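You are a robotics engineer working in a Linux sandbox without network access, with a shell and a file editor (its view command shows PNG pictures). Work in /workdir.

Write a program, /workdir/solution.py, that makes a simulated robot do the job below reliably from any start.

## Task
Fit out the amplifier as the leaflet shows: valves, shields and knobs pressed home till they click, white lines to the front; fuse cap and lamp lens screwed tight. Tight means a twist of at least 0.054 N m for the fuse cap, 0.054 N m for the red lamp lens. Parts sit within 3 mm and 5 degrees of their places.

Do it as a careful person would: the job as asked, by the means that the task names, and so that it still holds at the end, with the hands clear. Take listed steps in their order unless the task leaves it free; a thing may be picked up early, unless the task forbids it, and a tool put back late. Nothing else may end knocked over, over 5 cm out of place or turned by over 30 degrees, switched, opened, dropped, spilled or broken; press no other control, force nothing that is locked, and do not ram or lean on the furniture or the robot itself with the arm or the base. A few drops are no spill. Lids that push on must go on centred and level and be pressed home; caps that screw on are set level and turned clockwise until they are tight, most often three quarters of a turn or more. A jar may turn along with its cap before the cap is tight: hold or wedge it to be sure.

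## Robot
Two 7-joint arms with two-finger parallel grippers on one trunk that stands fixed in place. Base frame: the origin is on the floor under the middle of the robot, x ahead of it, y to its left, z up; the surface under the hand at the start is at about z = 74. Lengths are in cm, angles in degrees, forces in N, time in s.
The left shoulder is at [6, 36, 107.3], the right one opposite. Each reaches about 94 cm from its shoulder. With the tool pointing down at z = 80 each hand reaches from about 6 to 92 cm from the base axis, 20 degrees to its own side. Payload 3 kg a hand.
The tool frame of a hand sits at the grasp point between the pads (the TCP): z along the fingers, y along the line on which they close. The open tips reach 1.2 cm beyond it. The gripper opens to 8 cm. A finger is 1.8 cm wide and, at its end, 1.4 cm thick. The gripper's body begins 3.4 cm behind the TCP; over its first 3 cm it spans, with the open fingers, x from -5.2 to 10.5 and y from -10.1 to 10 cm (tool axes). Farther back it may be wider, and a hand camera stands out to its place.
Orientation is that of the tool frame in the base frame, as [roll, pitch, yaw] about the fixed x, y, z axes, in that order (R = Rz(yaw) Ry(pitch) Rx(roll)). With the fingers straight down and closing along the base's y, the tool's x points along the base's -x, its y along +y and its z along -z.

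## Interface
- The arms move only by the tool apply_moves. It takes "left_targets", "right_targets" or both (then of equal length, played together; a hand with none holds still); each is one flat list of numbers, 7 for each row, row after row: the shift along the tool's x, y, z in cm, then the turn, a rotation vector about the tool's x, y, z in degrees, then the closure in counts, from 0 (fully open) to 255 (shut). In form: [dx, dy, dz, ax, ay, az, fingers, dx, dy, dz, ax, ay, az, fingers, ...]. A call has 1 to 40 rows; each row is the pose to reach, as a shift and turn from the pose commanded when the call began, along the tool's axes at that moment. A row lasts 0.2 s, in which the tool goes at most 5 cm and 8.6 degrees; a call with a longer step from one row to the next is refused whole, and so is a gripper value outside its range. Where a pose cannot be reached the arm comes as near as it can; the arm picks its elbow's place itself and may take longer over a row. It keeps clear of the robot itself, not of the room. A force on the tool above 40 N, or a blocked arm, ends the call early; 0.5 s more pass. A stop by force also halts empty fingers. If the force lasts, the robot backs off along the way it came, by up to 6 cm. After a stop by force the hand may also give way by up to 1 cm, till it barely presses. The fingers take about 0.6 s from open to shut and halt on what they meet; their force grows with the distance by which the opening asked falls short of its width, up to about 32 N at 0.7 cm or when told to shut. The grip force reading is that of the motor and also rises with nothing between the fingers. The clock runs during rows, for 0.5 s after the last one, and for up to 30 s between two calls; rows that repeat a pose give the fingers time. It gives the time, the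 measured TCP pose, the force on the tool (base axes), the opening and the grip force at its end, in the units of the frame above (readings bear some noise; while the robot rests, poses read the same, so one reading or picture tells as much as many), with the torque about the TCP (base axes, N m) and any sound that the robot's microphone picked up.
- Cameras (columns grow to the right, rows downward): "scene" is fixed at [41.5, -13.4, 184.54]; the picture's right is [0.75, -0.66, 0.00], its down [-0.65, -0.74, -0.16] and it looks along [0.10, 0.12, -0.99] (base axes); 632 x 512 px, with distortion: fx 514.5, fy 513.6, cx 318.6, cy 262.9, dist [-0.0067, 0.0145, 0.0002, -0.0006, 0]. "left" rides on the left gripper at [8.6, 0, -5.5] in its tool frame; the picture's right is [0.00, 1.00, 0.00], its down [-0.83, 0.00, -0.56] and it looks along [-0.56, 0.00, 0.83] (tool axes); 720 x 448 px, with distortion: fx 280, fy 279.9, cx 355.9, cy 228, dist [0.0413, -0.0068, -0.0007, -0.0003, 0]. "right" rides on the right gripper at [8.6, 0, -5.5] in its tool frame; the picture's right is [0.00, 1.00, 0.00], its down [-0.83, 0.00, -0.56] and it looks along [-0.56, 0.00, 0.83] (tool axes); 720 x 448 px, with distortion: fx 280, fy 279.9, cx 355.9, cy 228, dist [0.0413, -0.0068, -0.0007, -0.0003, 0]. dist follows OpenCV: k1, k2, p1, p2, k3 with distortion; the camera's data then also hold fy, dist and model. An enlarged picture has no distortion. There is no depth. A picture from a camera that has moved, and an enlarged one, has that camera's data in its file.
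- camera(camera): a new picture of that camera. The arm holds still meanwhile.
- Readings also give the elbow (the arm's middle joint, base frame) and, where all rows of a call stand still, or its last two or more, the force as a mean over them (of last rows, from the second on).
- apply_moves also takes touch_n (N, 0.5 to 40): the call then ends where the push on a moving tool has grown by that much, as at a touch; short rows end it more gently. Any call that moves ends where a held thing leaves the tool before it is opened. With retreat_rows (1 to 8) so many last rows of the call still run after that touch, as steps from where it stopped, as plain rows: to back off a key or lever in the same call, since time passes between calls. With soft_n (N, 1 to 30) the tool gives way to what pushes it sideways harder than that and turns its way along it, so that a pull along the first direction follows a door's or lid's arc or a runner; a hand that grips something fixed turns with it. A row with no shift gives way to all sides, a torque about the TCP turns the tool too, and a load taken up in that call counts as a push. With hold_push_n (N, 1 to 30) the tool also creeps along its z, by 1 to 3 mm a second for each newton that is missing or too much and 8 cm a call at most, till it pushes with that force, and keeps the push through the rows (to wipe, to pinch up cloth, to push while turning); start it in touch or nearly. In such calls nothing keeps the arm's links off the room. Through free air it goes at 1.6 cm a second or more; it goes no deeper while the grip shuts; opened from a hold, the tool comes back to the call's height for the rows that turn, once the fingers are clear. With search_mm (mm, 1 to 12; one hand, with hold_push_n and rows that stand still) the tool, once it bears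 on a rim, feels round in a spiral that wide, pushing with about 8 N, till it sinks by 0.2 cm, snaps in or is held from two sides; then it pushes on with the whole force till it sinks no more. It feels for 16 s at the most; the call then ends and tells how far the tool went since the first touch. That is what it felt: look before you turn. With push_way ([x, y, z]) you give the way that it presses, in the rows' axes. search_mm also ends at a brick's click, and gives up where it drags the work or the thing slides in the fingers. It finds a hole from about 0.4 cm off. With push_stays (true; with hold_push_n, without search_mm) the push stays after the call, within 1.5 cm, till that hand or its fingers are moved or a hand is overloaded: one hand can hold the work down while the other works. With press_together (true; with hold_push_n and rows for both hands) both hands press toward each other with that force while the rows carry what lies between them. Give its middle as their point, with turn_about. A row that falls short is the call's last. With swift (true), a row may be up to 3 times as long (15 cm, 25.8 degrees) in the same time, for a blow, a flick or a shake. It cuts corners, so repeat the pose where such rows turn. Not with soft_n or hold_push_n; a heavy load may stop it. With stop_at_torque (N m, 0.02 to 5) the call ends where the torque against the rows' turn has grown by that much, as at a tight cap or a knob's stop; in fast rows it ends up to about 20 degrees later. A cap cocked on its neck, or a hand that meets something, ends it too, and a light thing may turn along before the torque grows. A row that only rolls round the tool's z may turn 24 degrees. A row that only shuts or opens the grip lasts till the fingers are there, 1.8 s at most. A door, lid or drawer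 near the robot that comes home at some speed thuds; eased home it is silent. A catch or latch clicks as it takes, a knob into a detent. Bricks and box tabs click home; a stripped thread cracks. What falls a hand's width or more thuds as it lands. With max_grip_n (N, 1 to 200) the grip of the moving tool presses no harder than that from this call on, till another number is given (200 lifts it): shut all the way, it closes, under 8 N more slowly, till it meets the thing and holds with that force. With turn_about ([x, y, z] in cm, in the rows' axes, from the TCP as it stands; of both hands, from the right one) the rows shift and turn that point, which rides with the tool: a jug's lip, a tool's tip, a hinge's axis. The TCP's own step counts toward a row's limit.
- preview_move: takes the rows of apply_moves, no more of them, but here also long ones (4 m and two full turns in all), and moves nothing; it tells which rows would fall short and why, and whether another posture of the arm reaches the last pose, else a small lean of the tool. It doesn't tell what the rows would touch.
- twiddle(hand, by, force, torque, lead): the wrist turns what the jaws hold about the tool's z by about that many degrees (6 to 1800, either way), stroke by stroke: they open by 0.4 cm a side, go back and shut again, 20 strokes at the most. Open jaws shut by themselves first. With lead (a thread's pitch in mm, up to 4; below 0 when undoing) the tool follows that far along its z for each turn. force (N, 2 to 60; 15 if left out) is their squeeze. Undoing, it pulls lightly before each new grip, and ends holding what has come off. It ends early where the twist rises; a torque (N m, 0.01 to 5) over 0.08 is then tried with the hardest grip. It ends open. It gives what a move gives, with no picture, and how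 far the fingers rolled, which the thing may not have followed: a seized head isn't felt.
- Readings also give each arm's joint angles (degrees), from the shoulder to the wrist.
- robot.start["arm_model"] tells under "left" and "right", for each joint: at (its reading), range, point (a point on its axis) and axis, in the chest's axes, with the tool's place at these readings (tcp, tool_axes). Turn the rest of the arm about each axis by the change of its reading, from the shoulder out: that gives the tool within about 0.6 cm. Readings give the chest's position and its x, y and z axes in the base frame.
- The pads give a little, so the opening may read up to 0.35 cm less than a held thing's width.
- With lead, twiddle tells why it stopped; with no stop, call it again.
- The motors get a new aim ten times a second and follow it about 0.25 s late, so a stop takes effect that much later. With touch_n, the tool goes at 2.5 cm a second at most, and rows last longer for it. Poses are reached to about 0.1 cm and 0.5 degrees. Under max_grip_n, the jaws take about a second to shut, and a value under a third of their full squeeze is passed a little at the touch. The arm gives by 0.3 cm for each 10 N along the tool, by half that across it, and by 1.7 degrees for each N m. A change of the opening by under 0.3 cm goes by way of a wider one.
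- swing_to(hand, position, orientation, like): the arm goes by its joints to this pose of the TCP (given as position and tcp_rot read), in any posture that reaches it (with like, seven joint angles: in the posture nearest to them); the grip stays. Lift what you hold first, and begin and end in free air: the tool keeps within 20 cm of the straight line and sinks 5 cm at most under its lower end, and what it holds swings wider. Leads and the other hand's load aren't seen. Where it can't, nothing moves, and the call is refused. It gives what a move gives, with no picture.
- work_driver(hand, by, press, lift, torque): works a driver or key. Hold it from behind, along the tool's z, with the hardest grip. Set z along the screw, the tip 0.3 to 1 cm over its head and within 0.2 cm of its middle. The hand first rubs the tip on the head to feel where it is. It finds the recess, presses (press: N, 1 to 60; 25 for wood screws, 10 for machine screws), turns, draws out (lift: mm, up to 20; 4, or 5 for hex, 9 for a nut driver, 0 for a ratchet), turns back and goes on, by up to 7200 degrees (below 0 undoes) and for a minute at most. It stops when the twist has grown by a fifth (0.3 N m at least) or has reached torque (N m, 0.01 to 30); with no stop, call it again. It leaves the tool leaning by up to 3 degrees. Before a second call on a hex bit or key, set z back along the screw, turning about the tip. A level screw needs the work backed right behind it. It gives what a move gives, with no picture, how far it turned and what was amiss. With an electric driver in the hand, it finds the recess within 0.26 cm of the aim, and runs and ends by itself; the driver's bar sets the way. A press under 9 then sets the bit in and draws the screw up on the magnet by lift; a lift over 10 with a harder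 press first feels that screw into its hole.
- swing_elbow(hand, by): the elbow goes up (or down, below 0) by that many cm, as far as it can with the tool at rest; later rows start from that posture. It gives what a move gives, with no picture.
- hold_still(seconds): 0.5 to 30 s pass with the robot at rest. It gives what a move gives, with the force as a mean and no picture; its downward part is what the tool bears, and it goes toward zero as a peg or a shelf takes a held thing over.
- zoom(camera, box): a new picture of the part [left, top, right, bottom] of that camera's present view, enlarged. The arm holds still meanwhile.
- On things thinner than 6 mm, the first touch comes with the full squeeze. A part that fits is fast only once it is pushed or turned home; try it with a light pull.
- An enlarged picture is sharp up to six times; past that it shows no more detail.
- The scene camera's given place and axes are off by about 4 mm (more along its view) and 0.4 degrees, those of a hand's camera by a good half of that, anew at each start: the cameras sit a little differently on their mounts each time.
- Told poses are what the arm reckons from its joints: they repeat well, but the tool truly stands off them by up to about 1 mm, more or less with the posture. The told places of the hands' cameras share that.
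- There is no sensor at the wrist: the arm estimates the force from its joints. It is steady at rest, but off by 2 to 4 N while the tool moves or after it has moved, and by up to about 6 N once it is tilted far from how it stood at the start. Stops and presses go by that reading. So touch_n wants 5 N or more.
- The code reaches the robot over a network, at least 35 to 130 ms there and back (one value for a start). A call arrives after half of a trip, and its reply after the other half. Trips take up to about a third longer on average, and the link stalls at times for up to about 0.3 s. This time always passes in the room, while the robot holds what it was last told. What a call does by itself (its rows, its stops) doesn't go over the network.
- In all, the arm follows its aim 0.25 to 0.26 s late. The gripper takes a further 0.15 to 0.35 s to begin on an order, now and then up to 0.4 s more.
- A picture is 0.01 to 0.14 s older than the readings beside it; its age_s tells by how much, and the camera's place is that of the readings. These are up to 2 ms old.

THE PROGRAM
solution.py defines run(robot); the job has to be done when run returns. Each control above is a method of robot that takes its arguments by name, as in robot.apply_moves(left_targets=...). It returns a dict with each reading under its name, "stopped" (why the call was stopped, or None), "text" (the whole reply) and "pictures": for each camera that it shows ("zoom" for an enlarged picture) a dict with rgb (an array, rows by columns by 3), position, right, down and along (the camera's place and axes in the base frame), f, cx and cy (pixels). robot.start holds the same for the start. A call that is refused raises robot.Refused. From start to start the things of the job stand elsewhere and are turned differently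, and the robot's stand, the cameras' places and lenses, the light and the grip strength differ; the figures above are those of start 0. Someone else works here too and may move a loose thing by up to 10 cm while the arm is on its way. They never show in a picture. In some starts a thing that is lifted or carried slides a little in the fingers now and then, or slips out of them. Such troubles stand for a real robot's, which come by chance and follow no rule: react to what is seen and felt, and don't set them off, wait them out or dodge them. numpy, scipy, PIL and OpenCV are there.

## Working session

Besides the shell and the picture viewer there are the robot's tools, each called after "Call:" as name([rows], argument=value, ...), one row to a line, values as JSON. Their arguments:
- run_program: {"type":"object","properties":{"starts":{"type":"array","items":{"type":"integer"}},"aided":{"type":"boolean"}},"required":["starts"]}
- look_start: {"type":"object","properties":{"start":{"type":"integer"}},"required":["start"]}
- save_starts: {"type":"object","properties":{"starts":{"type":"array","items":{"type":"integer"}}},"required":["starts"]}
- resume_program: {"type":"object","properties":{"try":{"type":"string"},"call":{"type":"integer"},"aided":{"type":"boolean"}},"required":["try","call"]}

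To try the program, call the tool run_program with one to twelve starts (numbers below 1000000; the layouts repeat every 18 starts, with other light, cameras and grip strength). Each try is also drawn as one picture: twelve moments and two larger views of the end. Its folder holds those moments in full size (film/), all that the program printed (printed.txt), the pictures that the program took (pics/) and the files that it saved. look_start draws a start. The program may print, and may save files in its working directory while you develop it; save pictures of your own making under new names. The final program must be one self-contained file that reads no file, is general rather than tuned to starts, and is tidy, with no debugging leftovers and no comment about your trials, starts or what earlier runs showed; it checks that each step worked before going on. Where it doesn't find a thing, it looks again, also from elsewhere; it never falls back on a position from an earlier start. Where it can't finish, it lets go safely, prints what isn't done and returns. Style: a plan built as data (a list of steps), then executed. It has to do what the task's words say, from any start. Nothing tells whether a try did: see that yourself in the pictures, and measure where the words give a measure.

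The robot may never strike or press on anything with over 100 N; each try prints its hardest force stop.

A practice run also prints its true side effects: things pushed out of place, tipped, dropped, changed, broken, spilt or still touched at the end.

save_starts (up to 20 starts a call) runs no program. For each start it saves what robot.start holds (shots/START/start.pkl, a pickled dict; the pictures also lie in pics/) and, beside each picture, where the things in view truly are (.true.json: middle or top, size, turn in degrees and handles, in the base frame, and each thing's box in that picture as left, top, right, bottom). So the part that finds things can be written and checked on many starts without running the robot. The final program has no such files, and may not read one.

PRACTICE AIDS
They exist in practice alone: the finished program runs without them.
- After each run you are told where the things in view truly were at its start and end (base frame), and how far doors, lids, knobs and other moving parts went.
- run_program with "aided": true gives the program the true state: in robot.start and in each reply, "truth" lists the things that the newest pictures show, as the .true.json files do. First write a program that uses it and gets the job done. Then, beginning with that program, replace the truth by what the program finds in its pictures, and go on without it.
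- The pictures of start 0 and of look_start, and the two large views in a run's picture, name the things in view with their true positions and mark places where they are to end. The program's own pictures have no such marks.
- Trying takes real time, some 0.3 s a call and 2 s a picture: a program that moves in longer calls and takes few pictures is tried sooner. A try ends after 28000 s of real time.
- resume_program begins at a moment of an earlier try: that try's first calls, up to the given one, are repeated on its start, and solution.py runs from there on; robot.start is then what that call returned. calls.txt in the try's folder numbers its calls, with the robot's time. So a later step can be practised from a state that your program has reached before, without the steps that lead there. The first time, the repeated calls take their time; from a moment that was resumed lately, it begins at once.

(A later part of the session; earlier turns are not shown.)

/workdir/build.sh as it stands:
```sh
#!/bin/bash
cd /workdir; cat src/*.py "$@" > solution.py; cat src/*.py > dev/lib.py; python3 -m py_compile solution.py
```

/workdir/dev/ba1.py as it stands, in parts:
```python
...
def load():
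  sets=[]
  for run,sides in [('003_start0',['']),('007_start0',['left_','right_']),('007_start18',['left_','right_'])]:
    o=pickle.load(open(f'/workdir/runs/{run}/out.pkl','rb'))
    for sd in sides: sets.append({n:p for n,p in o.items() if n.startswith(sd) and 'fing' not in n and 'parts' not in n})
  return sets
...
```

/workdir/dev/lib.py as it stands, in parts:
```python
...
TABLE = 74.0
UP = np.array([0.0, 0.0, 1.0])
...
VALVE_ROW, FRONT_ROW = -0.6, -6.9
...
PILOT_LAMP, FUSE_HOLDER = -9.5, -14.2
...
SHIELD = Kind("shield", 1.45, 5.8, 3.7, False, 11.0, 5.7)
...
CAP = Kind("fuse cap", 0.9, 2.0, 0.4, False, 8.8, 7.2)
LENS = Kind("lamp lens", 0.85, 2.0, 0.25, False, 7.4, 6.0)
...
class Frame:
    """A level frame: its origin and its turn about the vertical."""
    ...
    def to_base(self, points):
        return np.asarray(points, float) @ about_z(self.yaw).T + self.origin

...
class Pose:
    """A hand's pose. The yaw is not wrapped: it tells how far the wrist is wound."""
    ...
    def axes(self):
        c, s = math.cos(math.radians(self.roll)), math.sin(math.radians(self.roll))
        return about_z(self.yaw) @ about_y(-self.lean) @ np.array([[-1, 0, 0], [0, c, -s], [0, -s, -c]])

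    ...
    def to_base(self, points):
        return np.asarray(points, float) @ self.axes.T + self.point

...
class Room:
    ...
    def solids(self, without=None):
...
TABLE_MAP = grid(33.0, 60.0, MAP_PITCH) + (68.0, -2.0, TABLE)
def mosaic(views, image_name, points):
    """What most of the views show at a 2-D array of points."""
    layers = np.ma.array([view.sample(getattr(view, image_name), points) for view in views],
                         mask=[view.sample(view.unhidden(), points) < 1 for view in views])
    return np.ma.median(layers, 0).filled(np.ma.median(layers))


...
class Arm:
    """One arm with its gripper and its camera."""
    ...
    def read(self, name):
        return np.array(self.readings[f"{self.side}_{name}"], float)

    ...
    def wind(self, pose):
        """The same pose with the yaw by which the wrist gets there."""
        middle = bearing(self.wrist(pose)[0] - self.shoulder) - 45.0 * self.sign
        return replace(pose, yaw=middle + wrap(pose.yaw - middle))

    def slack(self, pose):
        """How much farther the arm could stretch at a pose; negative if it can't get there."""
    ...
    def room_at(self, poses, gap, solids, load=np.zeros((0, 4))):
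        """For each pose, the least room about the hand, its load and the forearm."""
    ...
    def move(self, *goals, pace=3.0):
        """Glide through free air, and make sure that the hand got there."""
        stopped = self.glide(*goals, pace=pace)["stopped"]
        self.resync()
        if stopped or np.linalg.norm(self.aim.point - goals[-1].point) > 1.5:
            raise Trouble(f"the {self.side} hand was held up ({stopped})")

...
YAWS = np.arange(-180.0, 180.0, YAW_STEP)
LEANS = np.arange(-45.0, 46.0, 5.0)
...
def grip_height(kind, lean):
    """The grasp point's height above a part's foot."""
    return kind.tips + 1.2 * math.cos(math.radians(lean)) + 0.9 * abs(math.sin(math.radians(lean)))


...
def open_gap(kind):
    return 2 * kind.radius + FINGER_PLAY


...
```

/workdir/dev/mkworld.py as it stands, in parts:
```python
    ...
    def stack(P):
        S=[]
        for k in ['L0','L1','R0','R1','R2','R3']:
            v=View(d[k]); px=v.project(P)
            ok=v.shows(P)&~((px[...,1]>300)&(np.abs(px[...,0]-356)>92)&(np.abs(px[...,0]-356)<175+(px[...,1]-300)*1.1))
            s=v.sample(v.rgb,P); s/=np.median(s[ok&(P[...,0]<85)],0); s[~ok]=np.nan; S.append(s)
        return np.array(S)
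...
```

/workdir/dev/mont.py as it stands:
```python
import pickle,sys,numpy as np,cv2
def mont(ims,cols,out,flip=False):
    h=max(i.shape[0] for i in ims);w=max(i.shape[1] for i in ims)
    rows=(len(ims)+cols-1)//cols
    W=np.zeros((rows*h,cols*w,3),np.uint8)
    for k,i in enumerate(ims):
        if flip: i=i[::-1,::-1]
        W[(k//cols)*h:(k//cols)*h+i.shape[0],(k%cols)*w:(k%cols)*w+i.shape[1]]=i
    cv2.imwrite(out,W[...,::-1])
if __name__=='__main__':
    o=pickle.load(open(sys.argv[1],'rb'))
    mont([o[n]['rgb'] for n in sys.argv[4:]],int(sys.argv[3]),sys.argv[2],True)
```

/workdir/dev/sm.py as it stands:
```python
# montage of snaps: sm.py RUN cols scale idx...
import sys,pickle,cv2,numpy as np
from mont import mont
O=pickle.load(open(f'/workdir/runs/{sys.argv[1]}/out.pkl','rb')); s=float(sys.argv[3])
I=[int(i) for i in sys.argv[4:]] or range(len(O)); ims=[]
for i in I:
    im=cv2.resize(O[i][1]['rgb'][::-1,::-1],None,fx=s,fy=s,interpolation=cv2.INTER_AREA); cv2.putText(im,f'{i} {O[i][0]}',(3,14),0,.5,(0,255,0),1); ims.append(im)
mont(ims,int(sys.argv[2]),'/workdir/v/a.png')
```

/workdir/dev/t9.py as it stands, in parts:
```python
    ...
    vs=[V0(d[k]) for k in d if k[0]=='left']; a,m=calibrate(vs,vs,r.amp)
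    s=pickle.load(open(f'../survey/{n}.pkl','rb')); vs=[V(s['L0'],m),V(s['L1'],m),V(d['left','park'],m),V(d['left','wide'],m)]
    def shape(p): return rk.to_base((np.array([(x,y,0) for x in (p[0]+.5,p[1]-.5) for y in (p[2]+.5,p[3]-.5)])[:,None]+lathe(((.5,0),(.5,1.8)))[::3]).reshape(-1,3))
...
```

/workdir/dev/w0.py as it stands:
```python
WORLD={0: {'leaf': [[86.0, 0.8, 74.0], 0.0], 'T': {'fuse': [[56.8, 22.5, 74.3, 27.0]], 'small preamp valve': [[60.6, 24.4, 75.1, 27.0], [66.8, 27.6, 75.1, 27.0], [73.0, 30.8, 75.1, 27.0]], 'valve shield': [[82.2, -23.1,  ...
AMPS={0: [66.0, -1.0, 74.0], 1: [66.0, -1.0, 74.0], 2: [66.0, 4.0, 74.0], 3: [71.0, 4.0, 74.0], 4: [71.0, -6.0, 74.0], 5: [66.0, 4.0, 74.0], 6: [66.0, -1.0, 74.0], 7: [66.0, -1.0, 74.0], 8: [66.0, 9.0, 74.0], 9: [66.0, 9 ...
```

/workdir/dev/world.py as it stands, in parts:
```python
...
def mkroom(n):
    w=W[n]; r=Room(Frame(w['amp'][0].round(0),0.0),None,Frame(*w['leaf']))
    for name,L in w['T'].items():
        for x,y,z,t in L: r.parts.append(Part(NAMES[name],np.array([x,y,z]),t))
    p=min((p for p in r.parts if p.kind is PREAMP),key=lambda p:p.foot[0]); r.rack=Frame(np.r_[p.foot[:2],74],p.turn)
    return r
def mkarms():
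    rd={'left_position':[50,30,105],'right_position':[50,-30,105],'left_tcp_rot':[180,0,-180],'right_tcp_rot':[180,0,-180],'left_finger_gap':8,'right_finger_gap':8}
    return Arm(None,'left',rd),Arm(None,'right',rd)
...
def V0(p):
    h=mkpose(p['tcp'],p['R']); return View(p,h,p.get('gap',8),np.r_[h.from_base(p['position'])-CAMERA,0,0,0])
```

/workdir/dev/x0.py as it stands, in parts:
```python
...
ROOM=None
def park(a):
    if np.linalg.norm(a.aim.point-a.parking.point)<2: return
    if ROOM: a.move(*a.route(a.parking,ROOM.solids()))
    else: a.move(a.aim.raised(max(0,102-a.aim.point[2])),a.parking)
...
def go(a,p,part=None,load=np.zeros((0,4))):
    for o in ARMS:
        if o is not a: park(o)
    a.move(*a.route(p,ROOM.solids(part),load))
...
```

```bash
cd /workdir && head -19 runs/017_start1/printed.txt | cut -c1-330; echo; head -19 runs/017_start19/printed.txt | cut -c1-200; cd dev; python3 sm.py 017_start1 3 0.6; cp ../v/a.png ../v/b.png; python3 sm.py 017_start19 3 0.6
```

```text
lamp lens 1.59 41.3
  TRUE [] tcp [ 59.08 -10.48  83.17] 90.2
    0.62/0.68[-1 -0 4] 0.52/0.67[-2 -1 6]
  TRUE [] tcp [ 59.08 -10.45  82.12] 90.2
g 6 31.4 0.0 (-10) 60 70 170 100 10  TRUE [] tcp [ 59.09 -10.49  82.18] -40.2
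g 6 32.0 0.0 (-10) 170 170 110 170 80  TRUE [] tcp [ 59.11 -10.59  82.08] -39.8
g 6 20.2 0.0 (190) 100 40 260 80 230  TRUE [] tcp [ 59.09 -10.47  81.97] -40.1
g 6 6.2 0.0 (0) 110 40 90 -110 -10  TRUE [] tcp [ 59.09 -10.51  82.03] -40.0
g 6 32.1 0.0 (200) 180 120 190 -30 200  TRUE [] tcp [ 59.11 -10.53  81.98] -39.9
g 6 31.8 0.0 (220) 40 0 200 20 -10  TRUE [] tcp [ 59.14 -10.47  81.93] -40.1
g 6 32.5 0.0 (110) 50 250 -10 120 200  TRUE [] tcp [ 59.1  -10.46  81.9 ] -40.1
g 6 19.7 0.0 (60) 190 180 40 140 100  TRUE [] tcp [ 59.19 -10.52  81.88] -39.8
g 6 20.1 0.0 (30) 150 110 50 60 -60  TRUE [] tcp [ 59.1  -10.51  81.88] -40.2
g 10 0.1 1.11 (80) 90 130 20 80['stopped in row 6 (right hand): the held thing left the tool; the commanded pose is now the measured one'] 140  TRUE [] tcp [ 59.2  -10.58  81.89] -34.0
g 15 2.5 1.11 (210) 0 140 110 110['stopped in row 6 (right hand): the held thing left the tool; the commanded pose is now the measured one'] 100  TRUE [] tcp [ 59.14 -10.59  81.92] -30.7
g 20 18.1 1.11 (100) 110 170 290 160 -100  TRUE [] tcp [ 59.15 -10.54  81.58] -40.1
g 200 40.7 1.11 (80) 80 250 260 60 320  TRUE [] tcp [ 59.08 -10.48  81.54] -39.6
  TRUE [] tcp [ 59.13 -10.45  85.58] -39.6
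fuse cap 1.7 40.9

lamp lens 1.58 42.9
  TRUE [] tcp [ 59.09 -10.44  83.15] 89.9
    0.60/0.72[0 -1 6]
  TRUE [] tcp [ 59.15 -10.49  82.17] 89.9
g 6 7.7 1.74 (30) 90 -10 10 50 140  TRUE [] tcp [ 59.17 -10.5   82.2 ] -40.1
g 6 4.3 1.64 (0) 90 80 -40 -100 70  TRUE [] tcp [ 59.1  -10.44  82.16] -39.9
g 6 2.2 1.74 (-70) 90 40 -40 130 40  TRUE [] tcp [ 59.12 -10.46  82.11] -40.3
g 6 5.0 1.74 (-60) 30 20 -50 -50 40  TRUE [] tcp [ 59.13 -10.47  82.01] -40.0
g 6 6.6 1.74 (-30) 40 -10 -70 50 10  TRUE [] tcp [ 59.13 -10.46  81.97] -40.2
g 6 3.9 1.64 (90) 10 20 70 20 0  TRUE [] tcp [ 59.14 -10.49  81.94] -40.2
g 6 4.7 1.71 (60) -10 70 40 -90 -40  TRUE [] tcp [ 59.18 -10.48  81.93] -40.0
g 6 3.0 1.77 (50) 70 20 90 -40 100  TRUE [] tcp [ 59.16 -10.47  81.86] -40.2
g 6 3.7 1.74 (30) 140 30 170 100 20  TRUE [] tcp [ 59.12 -10.45  81.91] -40.0
g 10 10.4 1.71 (50) 30 20 70 -20 10  TRUE [] tcp [ 59.09 -10.44  81.87] -40.3
g 15 14.2 1.74 (120) 150 50 70 130 -10  TRUE [] tcp [ 59.15 -10.44  81.79] -40.0
g 20 19.6 1.71 (-100) 130 30 220 230 20  TRUE [] tcp [ 59.1  -10.43  81.76] -40.2
g 200 43.3 1.67 (-30) 400 70 370 460 120  TRUE [] tcp [ 59.08 -10.43  81.77] -40.2
  TRUE [] tcp [ 58.96 -10.54  85.71] -40.2
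fuse cap 1.71 43.5
```

View /workdir/v/b.png

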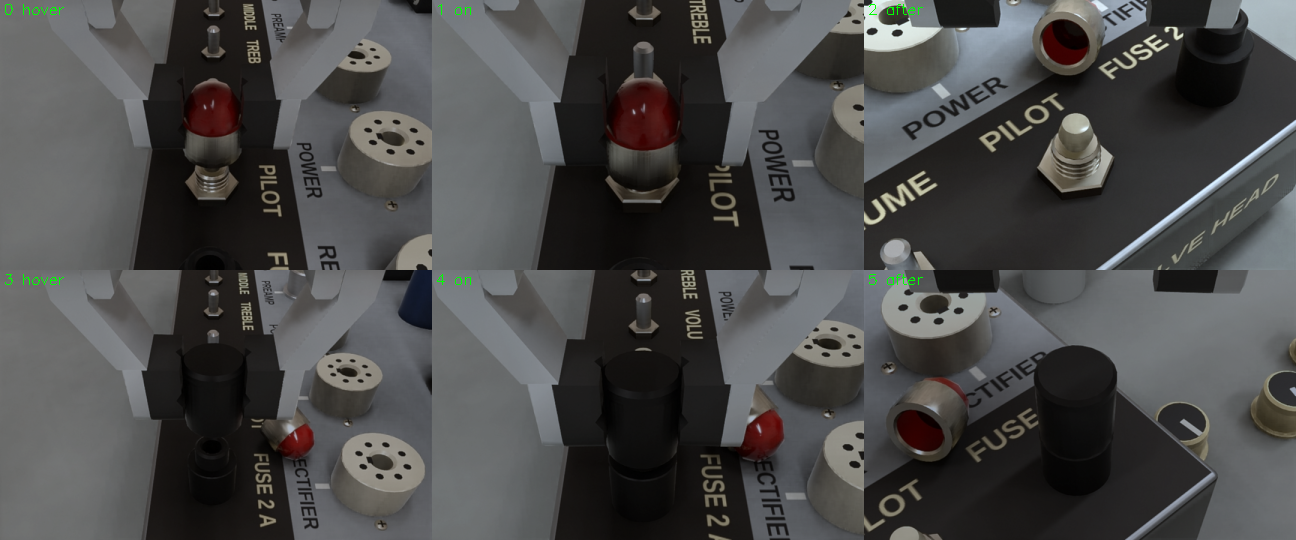

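View /workdir/v/a.png

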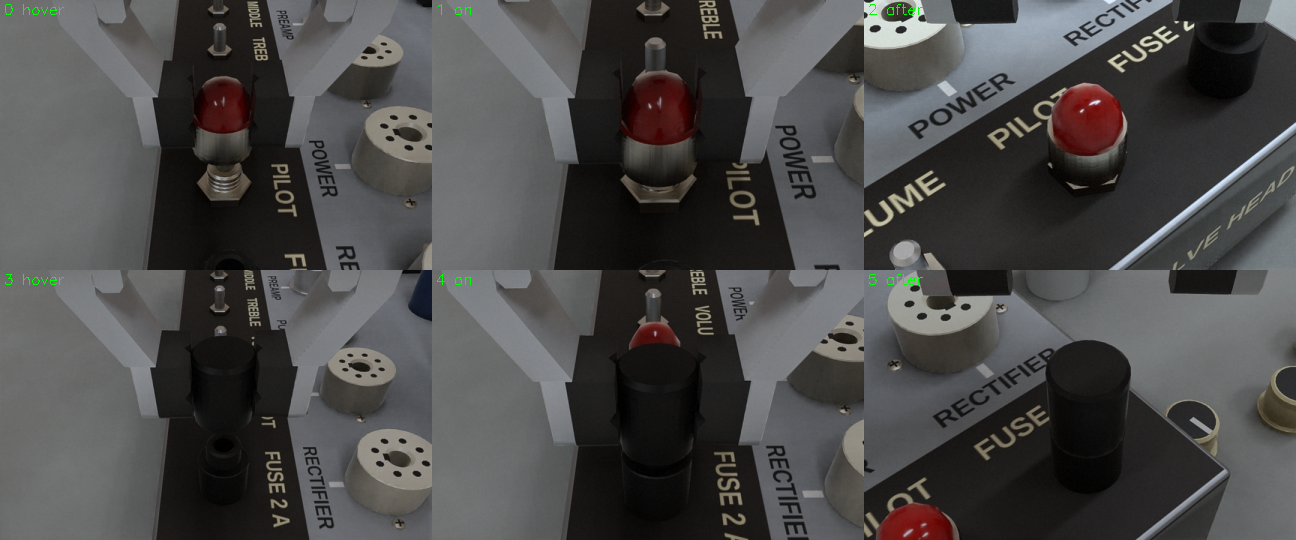

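```bash
cd /workdir
cat > dev/t12.py <<'EOF'
from world import *
L,R=mkarms()
cases=[(0,LENS),(6,LENS),(13,LENS),(0,CAP),(11,CAP),(14,CAP)]
for n,kind in [cases[int(i)] for i in sys.argv[1:]]:
    r=mkroom(n); p=next(p for p in r.parts if p.kind is kind); r.parts=[q for q in r.parts if q.kind is not SHIELD]; S=r.solids(p)
    print(n,kind.name,p.foot,'leaflet',r.leaflet)
    for tips in (0.25,0.7):
      for roll in (0,10,20,30):
        out=[]
        for off in (0,2.5):
            best=(-9,)
            for sr in {roll,-roll}:
              for so in {off,-off}:
                P=[]
                for yaw in YAWS:
                    for lean in LEANS:
                        q=Pose(np.zeros(3),yaw,lean,sr); gap=open_gap(kind)+2*off
                        tipsP=np.array([(x,y*(gap/2+1.2),1.2) for x in (-.9,.9) for y in (-1,1)])
                        pt=p.foot+so*q.axes[:,1]*(1,1,0); pt[2]=TABLE+tips-q.to_base(tipsP)[:,2].min()
                        q=R.wind(replace(q,point=pt))
                        if R.slack(q)>0.3: P.append(q)
                if P:
                    m=R.room_at(P,gap,S); i=m.argmax(); best=max(best,(round(m[i],2),P[i].yaw,P[i].lean,sr,so,round(R.slack(P[i]),1),round(P[i].point[2]-74,1)))
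            out.append(np.array(best).tolist())
        print('  tips',tips,'roll',roll,*out,flush=True)
EOF
cd dev; export OMP_NUM_THREADS=1; (python3 t12.py 0 1 5 > /tmp/a.txt & python3 t12.py 2 3 4 > /tmp/b.txt; wait); cat /tmp/a.txt /tmp/b.txt
```

```text
0 lamp lens [ 78.2 -12.   74. ] leaflet Frame(origin=array([86. ,  0.8, 74. ]), yaw=np.float64(0.0))
  tips 0.25 roll 0 [-0.97, 130.0, 15.0, 0.0, 0.0, 1.6, 1.6] [-0.63, 14.999999999999986, -10.0, 0.0, -2.5, 0.3, 1.6]
  tips 0.25 roll 10 [-0.91, 19.999999999999986, -5.0, -10.0, 0.0, 1.9, 1.9] [0.55, 15.0, -10.0, -10.0, -2.5, 0.5, 2.4]
  tips 0.25 roll 20 [-0.35, 15.000000000000014, -5.0, -20.0, 0.0, 2.1, 2.3] [0.72, 5.0, -5.0, -20.0, -2.5, 3.8, 3.2]
  tips 0.25 roll 30 [0.05, 10.000000000000007, -5.0, -30.0, 0.0, 2.8, 2.6] [0.63, 0.0, -5.0, -30.0, -2.5, 5.2, 3.9]
  tips 0.7 roll 0 [-0.61, 135.0, 20.0, 0.0, 0.0, 0.3, 2.1] [-0.31, 15.0, -10.0, 0.0, -2.5, 0.4, 2.0]
  tips 0.7 roll 10 [-0.86, 134.99999999999997, 30.0, 10.0, 0.0, 1.4, 2.5] [0.55, 14.999999999999993, -10.0, -10.0, -2.5, 0.6, 2.9]
  tips 0.7 roll 20 [-0.35, 15.000000000000014, -5.0, -20.0, 0.0, 2.2, 2.8] [1.12, 10.000000000000007, -10.0, -20.0, -2.5, 1.5, 3.7]
  tips 0.7 roll 30 [0.41, 14.999999999999993, -10.0, -30.0, 0.0, 0.4, 3.1] [1.08, 5.000000000000014, -5.0, -30.0, -2.5, 4.2, 4.3]
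6 lamp lens [80.  -6.4 74. ] leaflet Frame(origin=array([86.63,  4.37, 74.  ]), yaw=np.float64(-7.0))
  tips 0.25 roll 0 [-0.35, -10.0, 5.0, 0.0, 0.0, 1.5, 1.5] [-0.34, 5.0, 5.0, 0.0, 2.5, 0.9, 1.5]
  tips 0.25 roll 10 [-0.65, 0.0, 5.0, 10.0, 0.0, 0.4, 1.9] [0.06, -5.0, 5.0, -10.0, 2.5, 2.0, 2.4]
  tips 0.25 roll 20 [-0.86, 185.00000000000003, -10.0, -20.0, 0.0, 0.8, 2.4] [-0.46, -15.0, 0.0, -20.0, 2.5, 2.5, 3.1]
  tips 0.25 roll 30 [-1.22, 190.0, -10.0, 30.0, 0.0, 3.9, 2.7] [-0.57, -20.000000000000007, -15.0, -30.0, 2.5, 1.0, 3.9]
  tips 0.7 roll 0 [-0.35, -10.0, 5.0, 0.0, 0.0, 1.6, 2.0] [0.04, 5.0, 5.0, 0.0, 2.5, 1.0, 2.0]
  tips 0.7 roll 10 [-0.34, 175.0, -10.0, -10.0, 0.0, 1.5, 2.4] [0.06, -5.0, 5.0, -10.0, 2.5, 2.1, 2.8]
  tips 0.7 roll 20 [-0.41, 185.0, -10.0, -20.0, 0.0, 0.9, 2.8] [-0.42, -10.0, 10.0, 20.0, -2.5, 0.6, 3.7]
  tips 0.7 roll 30 [-1.15, 190.00000000000003, -15.0, -30.0, 0.0, 1.4, 3.1] [-0.47, -19.999999999999993, -15.0, -30.0, 2.5, 1.1, 4.4]
14 fuse cap [ 89.2 -20.7  74. ] leaflet Frame(origin=array([85.25,  5.07, 74.  ]), yaw=np.float64(7.0))
  tips 0.25 roll 0 [0.81, 20.0, 20.0, 0.0, 0.0, 0.9, 1.7] [0.83, 40.0, 15.0, 0.0, 2.5, 0.5, 1.6]
  tips 0.25 roll 10 [0.77, 45.00000000000001, 15.0, 10.0, 0.0, 0.6, 2.1] [0.8, 89.99999999999999, 0.0, 10.0, 2.5, 0.9, 2.3]
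  tips 0.25 roll 20 [0.72, 100.0, 0.0, 20.0, 0.0, 1.1, 2.2] [0.72, 95.0, 0.0, 20.0, 2.5, 3.6, 3.1]
  tips 0.25 roll 30 [0.16, 115.0, 0.0, 30.0, 0.0, 2.9, 2.6] [0.63, 110.0, 0.0, 30.0, -2.5, 1.2, 3.8]
  tips 0.7 roll 0 [1.26, 20.000000000000007, 20.0, 0.0, 0.0, 1.0, 2.1] [1.28, 55.000000000000014, 15.0, 0.0, 2.5, 0.4, 2.1]
  tips 0.7 roll 10 [1.22, 60.000000000000014, 15.0, 10.0, 0.0, 0.5, 2.5] [1.25, 95.0, 0.0, 10.0, 2.5, 1.0, 2.8]
  tips 0.7 roll 20 [1.17, 100.0, 0.0, 20.0, 0.0, 1.2, 2.7] [1.17, 94.99999999999999, 0.0, 20.0, 2.5, 3.7, 3.6]
  tips 0.7 roll 30 [0.58, 115.0, 0.0, 30.0, 0.0, 3.0, 3.0] [1.08, 105.0, 0.0, 30.0, 2.5, 5.6, 4.3]
13 lamp lens [ 80.6 -18.8  74. ] leaflet Frame(origin=array([86.35,  3.31, 74.  ]), yaw=np.float64(-4.0))
  tips 0.25 roll 0 [0.47, 170.0, 5.0, 0.0, 0.0, 1.7, 1.5] [0.84, 180.0, 10.0, 0.0, 2.5, 0.3, 1.6]
  tips 0.25 roll 10 [0.79, 170.0, 10.0, 10.0, 0.0, 1.3, 2.0] [0.8, 0.0, 0.0, -10.0, -2.5, 4.4, 2.3]
  tips 0.25 roll 20 [0.72, 15.000000000000014, 0.0, -20.0, 0.0, 2.7, 2.2] [0.72, 180.0, 0.0, 20.0, 2.5, 4.8, 3.1]
  tips 0.25 roll 30 [0.13, 4.999999999999993, 0.0, -30.0, 0.0, 3.7, 2.5] [0.63, 180.0, 0.0, 30.0, 2.5, 4.9, 3.8]
  tips 0.7 roll 0 [0.57, 160.0, 10.0, 0.0, 0.0, 0.4, 2.0] [1.24, 180.0, 10.0, 0.0, 2.5, 0.4, 2.0]
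  tips 0.7 roll 10 [0.88, 170.00000000000003, 10.0, 10.0, 0.0, 1.4, 2.4] [1.25, 5.000000000000014, 0.0, -10.0, -2.5, 4.0, 2.8]
  tips 0.7 roll 20 [1.17, 14.999999999999993, 0.0, -20.0, 0.0, 2.7, 2.7] [1.17, 180.0, 0.0, 20.0, 2.5, 4.9, 3.5]
  tips 0.7 roll 30 [0.58, 4.999999999999993, 0.0, -30.0, 0.0, 3.8, 3.0] [1.08, 180.0, 0.0, 30.0, 2.5, 5.0, 4.2]
0 fuse cap [ 92.6 -26.7  74. ] leaflet Frame(origin=array([86. ,  0.8, 74. ]), yaw=np.float64(0.0))
  tips 0.25 roll 0 [-0.57, 30.0, 35.0, 0.0, 0.0, 0.6, 1.7] [0.02, 50.00000000000001, 35.0, 0.0, 2.5, 0.8, 1.7]
  tips 0.25 roll 10 [0.4, 44.99999999999999, 30.0, 10.0, 0.0, 0.4, 2.1] [0.74, 60.00000000000001, 25.0, 10.0, 2.5, 1.0, 2.5]
  tips 0.25 roll 20 [0.67, 60.0, 25.0, 20.0, 0.0, 0.7, 2.4] [0.72, 90.0, 0.0, 20.0, 2.5, 1.1, 3.1]
  tips 0.25 roll 30 [0.16, 80.0, 0.0, 30.0, 0.0, 0.4, 2.6] [0.63, 90.0, 0.0, 30.0, 2.5, 3.0, 3.8]
  tips 0.7 roll 0 [0.01, 35.000000000000014, 35.0, 0.0, 0.0, 0.4, 2.2] [0.47, 54.999999999999986, 35.0, 0.0, 2.5, 0.5, 2.2]
  tips 0.7 roll 10 [0.57, 44.99999999999999, 35.0, 10.0, 0.0, 1.0, 2.5] [1.19, 70.0, 25.0, 10.0, 2.5, 0.6, 2.9]
  tips 0.7 roll 20 [1.12, 64.99999999999999, 25.0, 20.0, 0.0, 0.7, 2.9] [1.17, 100.0, 0.0, 20.0, 2.5, 1.2, 3.6]
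  tips 0.7 roll 30 [0.61, 90.0, 0.0, 30.0, 0.0, 0.7, 3.0] [1.08, 95.0, 0.0, 30.0, 2.5, 3.2, 4.3]
11 fuse cap [ 91.9 -18.6  74. ] leaflet Frame(origin=array([85.33,  6.82, 74.  ]), yaw=np.float64(9.0))
  tips 0.25 roll 0 [-0.9, 35.00000000000001, 40.0, 0.0, 0.0, 0.5, 1.7] [0.02, 44.99999999999999, 35.0, 0.0, 2.5, 0.8, 1.7]
  tips 0.25 roll 10 [-0.33, 50.0, 35.0, 10.0, 0.0, 0.4, 2.1] [0.74, 55.00000000000001, 25.0, 10.0, 2.5, 0.7, 2.5]
  tips 0.25 roll 20 [0.59, -105.00000000000001, -40.0, -20.0, 0.0, 0.4, 2.4] [0.72, 90.00000000000001, 0.0, 20.0, 2.5, 0.5, 3.1]
  tips 0.25 roll 30 [-0.11, 95.0, 15.0, 30.0, 0.0, 0.3, 2.7] [0.63, 115.0, 0.0, 30.0, 2.5, 2.3, 3.8]
  tips 0.7 roll 0 [-0.45, 35.00000000000001, 40.0, 0.0, 0.0, 0.7, 2.2] [0.47, 49.999999999999986, 35.0, 0.0, 2.5, 0.7, 2.2]
  tips 0.7 roll 10 [0.06, 50.0, 35.0, 10.0, 0.0, 0.5, 2.5] [1.19, 60.0, 25.0, 10.0, 2.5, 0.7, 2.9]
  tips 0.7 roll 20 [0.97, 180.0, -30.0, 20.0, 0.0, 0.3, 2.9] [1.17, 84.99999999999999, 0.0, 20.0, 2.5, 0.4, 3.6]
  tips 0.7 roll 30 [0.34, 95.0, 15.0, 30.0, 0.0, 0.4, 3.2] [1.08, 115.0, 0.0, 30.0, 2.5, 2.4, 4.3]
```

```bash
cd /workdir && cat > dev/t12.py <<'EOF'
from world import *
L,R=mkarms()
cases=[(0,LENS),(6,LENS),(13,LENS),(0,CAP),(11,CAP),(14,CAP)]
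rng=np.random.default_rng(0)
for n,kind in [cases[int(i)] for i in sys.argv[1:]]:
    r=mkroom(n); p=next(p for p in r.parts if p.kind is kind); r.parts=[q for q in r.parts if q.kind is not SHIELD]; S=r.solids(p)
    print(n,kind.name,p.foot)
    for maxroll,hi in ((0,.6),(0,.9),(5,.75),(8,.9)):
        lo=np.array([-180,-45,-maxroll,-2.8,-.45,0.3]); up=np.array([180,45,maxroll,2.8,.45,hi])
        def pose(v):
            yaw,lean,roll,side,ahead,tips=v
            return R.wind(Pose(Frame(p.foot,yaw).to_base([ahead,side,grip_height(kind,lean)-kind.tips+tips]),yaw,lean,roll))
        X=rng.uniform(lo,up,(3000,6)); t0=time.time()
        for it in range(14):
            P=[pose(v) for v in X]; sl=np.array([R.slack(q) for q in P]); rm=R.room_at(P,8,S); m=np.minimum(rm,(sl-.3)*.7); o=np.argsort(-m)[:20]
            if it==13: print('  ',maxroll,hi,X[o[0]],'room %.2f slack %.2f'%(rm[o[0]],sl[o[0]]),'%.0fs'%(time.time()-t0),flush=True)
            X=np.clip(np.vstack([X[o],np.repeat(X[o],15,0)+rng.normal(size=(300,6))*[10,6,3,.8,.2,.15]*.8**it]),lo,up)
EOF
cd dev; export OMP_NUM_THREADS=1; (python3 t12.py 0 1 5 > /tmp/a.txt & python3 t12.py 2 3 4 > /tmp/b.txt; wait); cat /tmp/a.txt /tmp/b.txt
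```

```text
0 lamp lens [ 78.2 -12.   74. ]
   0 0.6 [ 12.82 -12.45   0.    -2.8   -0.45   0.6 ] room -0.20 slack 0.03 4s
   0 0.9 [ 16.48 -10.09   0.    -2.75  -0.02   0.9 ] room 0.02 slack 0.32 4s
   5 0.75 [15.15 -6.87 -5.   -2.8   0.45  0.69] room 0.53 slack 1.08 4s
   8 0.9 [13.5  -6.45 -8.   -2.8   0.45  0.88] room 0.72 slack 1.40 4s
6 lamp lens [80.  -6.4 74. ]
   0 0.6 [ 4.79  3.66  0.    2.66 -0.41  0.6 ] room 0.23 slack 0.89 4s
   0 0.9 [ 5.21  4.9   0.    2.77 -0.45  0.85] room 0.28 slack 1.33 4s
   5 0.75 [-6.03  3.6  -1.39  1.22 -0.23  0.59] room 0.18 slack 1.06 4s
   8 0.9 [ 0.79  5.05 -2.75  2.38 -0.43  0.9 ] room 0.22 slack 1.60 4s
14 fuse cap [ 89.2 -20.7  74. ]
   0 0.6 [37.   19.1   0.    2.8  -0.45  0.6 ] room 1.16 slack 1.97 3s
   0 0.9 [34.37 20.77  0.    2.8  -0.45  0.9 ] room 1.45 slack 2.38 3s
   5 0.75 [39.47 20.44 -0.    2.6  -0.45  0.75] room 1.31 slack 2.17 3s
   8 0.9 [36.02 21.    0.01  2.8  -0.41  0.9 ] room 1.45 slack 2.39 3s
13 lamp lens [ 80.6 -18.8  74. ]
   0 0.6 [10.29 -2.32  0.   -2.8  -0.27  0.6 ] room 1.20 slack 2.86 4s
   0 0.9 [ 9.37 -2.07  0.   -2.8  -0.45  0.9 ] room 1.45 slack 3.21 3s
   5 0.75 [ 9.12 -2.77  0.01 -2.8  -0.44  0.75] room 1.35 slack 2.95 4s
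   8 0.9 [180.     4.36   2.09   2.8   -0.44   0.9 ] room 1.29 slack 2.15 3s
0 fuse cap [ 92.6 -26.7  74. ]
   0 0.6 [51.14 33.71  0.    2.8  -0.45  0.6 ] room 0.60 slack 1.17 3s
   0 0.9 [51.13 34.7   0.    2.8  -0.45  0.9 ] room 0.72 slack 1.34 3s
   5 0.75 [55.53 32.42  4.49  2.76 -0.45  0.75] room 0.88 slack 1.55 3s
   8 0.9 [56.58 32.65  5.23  2.79 -0.45  0.9 ] room 0.97 slack 1.70 3s
11 fuse cap [ 91.9 -18.6  74. ]
   0 0.6 [42.74 33.15  0.    2.8  -0.45  0.6 ] room 0.70 slack 1.30 3s
   0 0.9 [43.12 34.1   0.    2.8  -0.45  0.9 ] room 0.83 slack 1.48 3s
   5 0.75 [47.91 32.39  4.04  2.8  -0.45  0.74] room 0.90 slack 1.59 3s
   8 0.9 [49.47 32.47  5.09  2.79 -0.45  0.9 ] room 0.98 slack 1.72 3s
```

```bash
cd /workdir
cat > dev/x8.py <<'EOF'
def J(a): return a.read('joint angles').round(0).astype(int)
def run(robot):
    global ROOM,ARMS
    rd=dict(robot.start);L=Arm(robot,'left',rd);R=Arm(robot,'right',rd); ARMS=L,R
    T=[t for t in robot.start['truth'] if t['name']=='valve shield'][0]['centre']
    n=min(WORLD,key=lambda n:min(np.hypot(s[0]-T[0],s[1]-T[1]) for s in WORLD[n]['T']['valve shield']))
    R.amp=L.amp=Frame(np.array(AMPS[n]),0.0); ROOM=mkroom(n,R.amp)
    for a in (R,L):
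      for y,lean,hi,lo in ((FUSE_HOLDER,15,60,-25),(FUSE_HOLDER,20,65,-25),(PILOT_LAMP,25,40,-25)):
        try:
            st=Pose(R.amp.to_base([FRONT_ROW,y,10.2]),hi,lean); go(a,st); o=[J(a)]
            for k in range(8):
                a.move(replace(st,yaw=lo)); 
                if k in (0,7): o.append(J(a)); e=a.pose.point-st.point
                a.move(st)
            print(a.side[0],lean,*[j[[2,4,5,6]] for j in o+[J(a)]],e)
            park(a)
        except Trouble as t: print(a.side,lean,t,J(a)); break
EOF
./build.sh dev/w0.py dev/x0.py dev/x8.py
```

```text
(no output)
```

Call:
run_program(starts=[13,8], aided=true)

```text
start 13: the program ran to its end; ended at 218 s after 55 calls; force stops 0; side effects: none; picture: runs/018_start13/film.png
truly, at the start (base frame, cm): fuse middle [57.9, 17.0, 75.9], turned -82.0 degrees; small preamp valve middle [62.1, 17.6, 77.7], turned -82.0 degrees; valve shield middle [71.4, -30.0, 76.9], turned -76.0 degrees; small preamp valve middle [69.0, 18.6, 77.7], turned -82.0 degrees; valve shield middle [81.2, -31.6, 76.9], turned -125.0 degrees; small preamp valve middle [76.0, 19.6, 77.7], turned -82.0 degrees; valve shield middle [78.1, -37.4, 76.9], turned -63.0 degrees; black power valve middle [67.0, 24.4, 79.5], turned -82.0 degrees; black power valve middle [73.9, 25.4, 79.5], turned -82.0 degrees; red rectifier valve middle [60.1, 23.4, 78.7], turned -82.0 degrees; cream knob middle [54.5, -27.9, 74.8], turned -116.0 degrees; cream knob middle [58.8, -38.3, 74.8], turned -77.0 degrees; cream knob middle [57.9, -34.2, 74.8], turned 88.0 degrees; cream knob middle [75.8, -31.3, 74.8], turned -87.0 degrees; cream knob middle [59.6, -28.1, 74.8], turned -104.0 degrees; fuse cap middle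 [44.6, -19.0, 75.0], turned 39.0 degrees
truly, at the end (base frame, cm): fuse middle [57.9, 17.0, 75.9], turned -82.0 degrees; small preamp valve middle [62.1, 17.6, 77.7], turned -82.0 degrees; valve shield middle [71.4, -30.0, 76.9], turned -76.0 degrees; small preamp valve middle [69.0, 18.6, 77.7], turned -82.0 degrees; valve shield middle [81.2, -31.6, 76.9], turned -125.0 degrees; small preamp valve middle [76.0, 19.6, 77.7], turned -82.0 degrees; valve shield middle [78.1, -37.4, 76.9], turned -63.0 degrees; black power valve middle [67.0, 24.4, 79.5], turned -82.0 degrees; black power valve middle [73.9, 25.4, 79.5], turned -82.0 degrees; red rectifier valve middle [60.1, 23.4, 78.7], turned -82.0 degrees; cream knob middle [54.5, -27.9, 74.8], turned -116.0 degrees; cream knob middle [58.8, -38.3, 74.8], turned -77.0 degrees; cream knob middle [57.9, -34.2, 74.8], turned 88.0 degrees; cream knob middle [75.8, -31.3, 74.8], turned -87.0 degrees; cream knob middle [59.6, -28.1, 74.8], turned -104.0 degrees; fuse cap middle [44.6, -19.0, 75.0], turned 39.0 degrees
r 15 [ 20  12  16 -58] [-33   8  15  41] [-32   6  15  43] [ 24   8  16 -54] [-0.04 -0.02 -0.1 ]
r 20 [ 24  27  15 -77] [-46  31  12  27] [-44  26  12  30] [ 30  18  13 -70] [ 0.01  0.   -0.01]
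r 25 [ 25   3  -3 -27] [-50  32  11  33] [-52  39  13  28] [ 24  16  -4 -38] [-0.06  0.03 -0.01]
left 15 the left hand has no free way [  1 -30 -13 153  -8  57  -6]

start 8: the program ran to its end; ended at 310 s after 73 calls; force stops 0; side effects: none; picture: runs/018_start8/film.png
truly, at the start (base frame, cm): fuse middle [62.8, 34.9, 75.9], turned -91.0 degrees; small preamp valve middle [67.0, 34.9, 77.7], turned -91.0 degrees; valve shield middle [79.2, -15.0, 76.9], turned -59.0 degrees; small preamp valve middle [74.0, 34.8, 77.7], turned -91.0 degrees; valve shield middle [88.7, -20.2, 76.9], turned -114.0 degrees; small preamp valve middle [81.0, 34.7, 77.7], turned -91.0 degrees; valve shield middle [79.1, -30.8, 76.9], turned -86.0 degrees; black power valve middle [72.9, 40.8, 79.5], turned -91.0 degrees; black power valve middle [79.9, 40.7, 79.5], turned -91.0 degrees; red rectifier valve middle [65.9, 40.9, 78.7], turned -91.0 degrees; cream knob middle [69.3, -12.5, 74.8], turned -67.0 degrees; cream knob middle [50.0, -12.7, 74.8], turned 121.0 degrees; cream knob middle [57.6, -25.2, 74.8], turned -80.0 degrees; cream knob middle [60.1, -14.3, 74.8], turned -97.0 degrees; cream knob middle [79.2, -23.3, 74.8], turned 108.0 degrees; fuse cap middle [88.1, -27.1, 75.0], turned -54.0 degrees
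truly, at the end (base frame, cm): fuse middle [62.8, 34.9, 75.9], turned -91.0 degrees; small preamp valve middle [67.0, 34.9, 77.7], turned -91.0 degrees; valve shield middle [79.2, -15.0, 76.9], turned -59.0 degrees; small preamp valve middle [74.0, 34.8, 77.7], turned -91.0 degrees; valve shield middle [88.7, -20.2, 76.9], turned -114.0 degrees; small preamp valve middle [81.0, 34.7, 77.7], turned -91.0 degrees; valve shield middle [79.1, -30.8, 76.9], turned -86.0 degrees; black power valve middle [72.9, 40.8, 79.5], turned -91.0 degrees; black power valve middle [79.9, 40.7, 79.5], turned -91.0 degrees; red rectifier valve middle [65.9, 40.9, 78.7], turned -91.0 degrees; cream knob middle [69.3, -12.5, 74.8], turned -67.0 degrees; cream knob middle [50.0, -12.7, 74.8], turned 121.0 degrees; cream knob middle [57.6, -25.2, 74.8], turned -80.0 degrees; cream knob middle [60.1, -14.3, 74.8], turned -97.0 degrees; cream knob middle [79.2, -23.3, 74.8], turned 108.0 degrees; fuse cap middle [88.1, -27.1, 75.0], turned -54.0 degrees
r 15 [ 18   0  17 -34] [-27   1  24  60] [-27   2  24  59] [ 17  -1  17 -33] [-0.04 -0.02  0.  ]
r 20 [ 20  12  13 -50] [-44  20  22  50] [-44  20  22  50] [ 20  11  13 -50] [-0.04  0.03  0.03]
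r 25 [ 10 -16   1   4] [-39   1  22  69] [-42   6  22  66] [ 9 -9  1 -1] [-0.04  0.1   0.02]
l 15 [ 11 -28  52 119] [ 26 -41  27  42] [ 26 -41  26  41] [  9 -26  51 118] [ 0.01 -0.    0.06]
left 20 the left hand has no free way [  8 -32 -20 153 -13  58  -2]
```

```bash
cd /workdir && ls runs/017_start1 runs/017_start1/film | head -40; cat dev/x3.py dev/x4.py dev/t10.py | cut -c1-260; grep -v TRUE runs/010_start5/printed.txt | cut -c1-420 | head -40
```

```text
runs/017_start1:
calls.txt
film
film.png
out.pkl
pics
printed.txt
solution.py

runs/017_start1/film:
00_0s.png
01_45s.png
02_91s.png
03_141s.png
04_206s.png
05_297s.png
06_386s.png
07_450s.png
08_503s.png
09_611s.png
10_717s.png
11_769s.png
def run(robot):
    global ROOM,ARMS
    rd=dict(robot.start);L=Arm(robot,'left',rd);R=Arm(robot,'right',rd); ARMS=L,R
    park(L); out={}
    def cam(a,n):
        a.rest(); p=dict(robot.camera(camera=a.side)['pictures'][a.side]); p['tcp']=a.pose.point; p['R']=a.axes; p['gap']=a.gap; out[a.side,n]=p; return p
    for a in (R,L):
        a.move(Pose(np.array([62,5*a.sign,104.0]),0,-20))
        amp=spot_amplifier(View(cam(a,'wide')),(66,0))
        for yaw,lean in [(0,-25),(0,25),(0,0),(80,0),(-90,20),(-90,-20),(-90,0),(-180,0)]:
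            p=Pose(amp.to_base([VALVE_ROW,0.25,11.5]),yaw*a.sign-a.sign*15*(yaw>0),lean)
            if a.slack(p)<.5: print('skip',a.side,yaw,lean,a.slack(p)); continue
            a.move(p); cam(a,(yaw,lean))
        a.move(a.aim.raised(14)); a.move(Pose(a.aim.point)); park(a); cam(a,'park')
    pickle.dump(out,open('out.pkl','wb'))
def run(robot):
    rd=dict(robot.start);L=Arm(robot,'left',rd);R=Arm(robot,'right',rd)
    out={}
    for a in (R,L):
        a.move(a.aim.raised(max(0,102-a.aim.point[2])),Pose(np.array([46,30*a.sign,104.]),0,-20))
        def cam(n,box=None):
            p=dict(robot.zoom(camera=a.side,box=box)['pictures']['zoom'] if box else robot.camera(camera=a.side)['pictures'][a.side]); p['tcp']=a.pose.point; p['R']=a.axes; p['gap']=a.gap; out[a.side,n]=p
        a.rest(1.0); cam('whole'); cam('a',[175,290,295,400]); cam('b',[417,290,537,400])
        a.set_fingers(3); a.rest(1.0); cam('whole3'); cam('a3',[246,290,366,400]); cam('b3',[346,290,466,400])
    pickle.dump(out,open('out.pkl','wb'))
from world import *
O=pickle.load(open('../runs/013_start5/out.pkl','rb')); p=O[-1][1]; v=V(p,p['mount']); near=np.r_[p['tcp'][:2],74]
P=grid(3.2,3.2,MAP_PITCH)+near; s=likeness(v,KNOB,P); print(s.max(),P[np.unravel_index(s.argmax(),s.shape)]-near)
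print(fit_outline([(v,-v.shade,v.unhidden())],lambda q:near+(q[0],q[1],0)+lathe(((q[2],1.6),)),[0,0,.72],.3,.15))
right [[66.061, 3.958, 74.027], -0.356, [0.035, 0.16, 0.183, -0.101, 0.044, 0.119]]
left [[65.795, 3.944, 74.002], 0.298, [-0.022, -0.24, 0.016, -0.073, 0.377, -0.448]]
preamp valve 2.3 yaw -55>-84 lean 0
  grip 2.08 21.2 []
    0.34/0.72[-1 2 5] 0.19/0.53[4 2 4] 0.04/0.45[4 2 6] -0.11/0.42[2 1 8] -0.26/0.37[2 2 10] -0.41/0.11[4 1 7]['heard: snap'] -0.56/0.02[2 1 9] -0.71/0.02[2 2 11] -0.86/0.02[0 2 15] -1.01/0.01[-0 3 17]
  open []
preamp valve 2.2 yaw -65>-94 lean -10
  grip 2.08 20.8 []
    0.49/0.69[1 0 4] 0.34/0.68[-0 0 8] 0.19/0.48[5 -0 6] 0.04/0.39[5 -0 7] -0.11/0.36[4 -0 9] -0.26/0.30[4 1 11] -0.41/0.02[4 1 8]['heard: snap'] -0.56/-0.01[4 1 10] -0.71/-0.02[2 2 14] -0.86/-0.03[1 3 16]
  open []
preamp valve 2.2 yaw -185>-214 lean 5
  grip 2.06 21.5 []
    0.50/0.66[-0 1 5] 0.35/0.66[-0 1 6] 0.20/0.65[-0 2 10] 0.05/0.41[2 1 8] -0.10/0.36[3 2 8] -0.25/0.30[3 2 10] -0.40/0.09[2 2 8]['heard: snap'] -0.55/-0.01[4 2 9] -0.70/-0.01[2 2 13] -0.85/-0.02[1 3 15]
  open []
shield 2.0 yaw -80>184 lean -25
  grip 2.92 21.2 []
   None
    -0.10/0.02[-3 -4 3]['heard: snap'] -0.25/0.02[-3 -5 6] -0.40/0.02[-2 -4 6] -0.55/0.02[-4 -7 10] -0.70/0.02[-5 -7 12] -0.85/0.02[-6 -9 14] -1.00/0.01[-4 -7 16] -1.15/-0.02[-5 -8 18] -1.30/-0.11[-6 -8 19]
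  open []
shield 2.0 yaw 0>209 lean -5
  grip 2.87 21.6 []
   None
    -0.10/0.07[-1 0 2]['heard: snap'] -0.25/0.07[-4 -1 6] -0.40/0.07[-3 -1 7] -0.55/0.06[-5 -2 10] -0.70/0.06[-6 -3 12] -0.85/0.05[-7 -4 15] -1.00/-0.13[-0 -1 14] -1.15/-0.13[-4 -3 17] -1.30/-0.14[-4 -4 21]
  open []
shield 2.1 yaw 0>34 lean 0
  grip 2.86 20.7 []
   None
    0.95/1.35[0 -3 5] 0.80/1.31[-0 -4 7] 0.65/1.31[2 -3 8] 0.50/1.29[1 -3 11] 0.35/1.26[2 -2 14] 0.20/1.25[2 -2 14] 0.05/1.21[3 -2 16] -0.10/1.17[5 0 18] -0.25/-0.16[-1 -1 1]['heard: snap'] -0.40/-0.17[-0 -2 4] -0.55/-0.17[-0 -3 6] -0.70/-0.17[-2 -4 9] -0.85/-0.18[-2 -4 11] -1.00/-0.19[-3 -5 13] -1.15/-0.19[-4 -5 15] -1.30/-0.28[-6 -6 17]
  open []
power valve 2.3 yaw 29>0 lean 0
  grip 2.95 21.3 []
    0.95/1.10[2 1 4] 0.80/1.01[1 -0 5] 0.65/0.89[2 -0 6] 0.50/0.72[-0 1 6] 0.35/0.61[-1 1 9] 0.20/0.57[-0 1 8] 0.05/0.54[-2 2 11] -0.10/0.51[-2 2 12] -0.25/0.44[-2 2 15] -0.40/0.39[-2 2 17] -0.55/0.12[-0 2 13]['heard: snap'] -0.70/0.03[0 2 15] -0.85/0.02[-1 3 19] -1.00/0.02[-1 3 20] -1.15/0.01[-3 4 23] -1.30/-0.01[-1 4 27] -1.45/-0.11[-3 6 27] -1.60/-0.31[-3 4 27]
  open []
power valve 2.3 yaw -9>-39 lean 0
  grip 2.94 21.3 []
    0.80/0.97[-0 -0 5] 0.65/0.85[-1 0 5] 0.50/0.71[-0 0 4] 0.35/0.60[-0 1 5] 0.20/0.58[-0 1 6] 0.05/0.50[-1 2 8] -0.10/0.45[-0 0 10] -0.25/0.40[0 0 13] -0.40/0.36[-1 1 14] -0.55/0.08[-0 0 11]['heard: snap'] -0.70/-0.04[-0 0 12] -0.85/-0.04[-2 2 16] -1.00/-0.05[-2 1 18] -1.15/-0.05[-2 3 22] -1.30/-0.02[-3 4 23] -1.45/-0.11[-2 3 24] -1.60/-0.16[-3 2 25]
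  open []
rectifier 2.2 yaw -29>-59 lean 5
  grip 2.88 21.0 []
    1.10/1.22[0 -1 4] 0.95/1.21[2 -1 4] 0.80/0.99[1 -2 5] 0.65/0.84[-0 -0 5] 0.50/0.73[2 -1 6] 0.35/0.62[1 -1 7] 0.20/0.58[-1 1 9] 0.05/0.55[0 1 10] -0.10/0.51[-3 2 13] -0.25/0.46[-0 -0 14] -0.40/0.42[-1 -0 15] -0.55/0.39[-2 0 19] -0.70/0.05[-0 -1 14]['heard: snap'] -0.85/0.02[-1 -1 16] -1.00/0.02[-2 1 20] -1.15/0.02[-4 2 22] -1.30/0.01[-5 2 25] -1.45/0.00[-5 3 26] -1.60/-0.11[-7 4 26]
```

```bash
cd /workdir/dev && cat > t13.py <<'EOF'
from world import *
from mont import mont
ims=[]
for n in range(18):
    d=pickle.load(open(f'../survey/{n}.pkl','rb'))
    vs=[V0(d[k]) for k in ['R0','R1','R2','R3']]
    for v in vs: v.r,v.g,v.b=[np.ascontiguousarray(v.rgb[...,i]) for i in range(3)]
    im=np.stack([mosaic(vs,c,TABLE_MAP[:,:360]+.3*UP) for c in 'rgb'],-1)
    im=cv2.resize(np.clip(im*140,0,255).astype(np.uint8)[::-1,::-1],None,fx=.7,fy=.7,interpolation=cv2.INTER_AREA); cv2.putText(im,str(n),(3,14),0,.5,(0,255,0),1); ims.append(im)
mont(ims,6,'../v/a.png')
import glob
for f in sorted(glob.glob('../shots/*/start.pkl')):
    d=pickle.load(open(f,'rb')); print(np.round(d['left_position']),np.round(d['right_position']),end=' | ')
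EOF
python3 t13.py
```

```text
[ 64.  23. 110.] [ 47. -25. 102.] | [ 59.  17. 105.] [ 62. -23. 111.] | [ 62.  32. 102.] [ 63. -30. 109.] | [ 62.  27. 106.] [ 66. -21. 104.] | [ 55.  35. 110.] [ 58. -15. 111.] | [ 49.  18. 104.] [ 62. -26. 103.] | [ 61.  19. 105.] [ 58. -20. 109.] | [ 62.  20. 106.] [ 60. -29. 102.] | [ 53.  20. 111.] [ 60. -27. 108.] | [ 55.  18. 108.] [ 62. -30. 107.] | [ 57.  31. 104.] [ 62. -22. 111.] | [ 54.  29. 109.] [ 58. -19. 104.] | [ 66.  23. 107.] [ 57. -37. 112.] | [ 55.  31. 106.] [ 52. -18. 111.] | [ 53.  18. 105.] [ 50. -21. 112.] | [ 57.  22. 112.] [ 52. -20. 106.] | [ 48.  24. 107.] [ 54. -13. 107.] | [ 49.  30. 110.] [ 62. -20. 111.] | 
```

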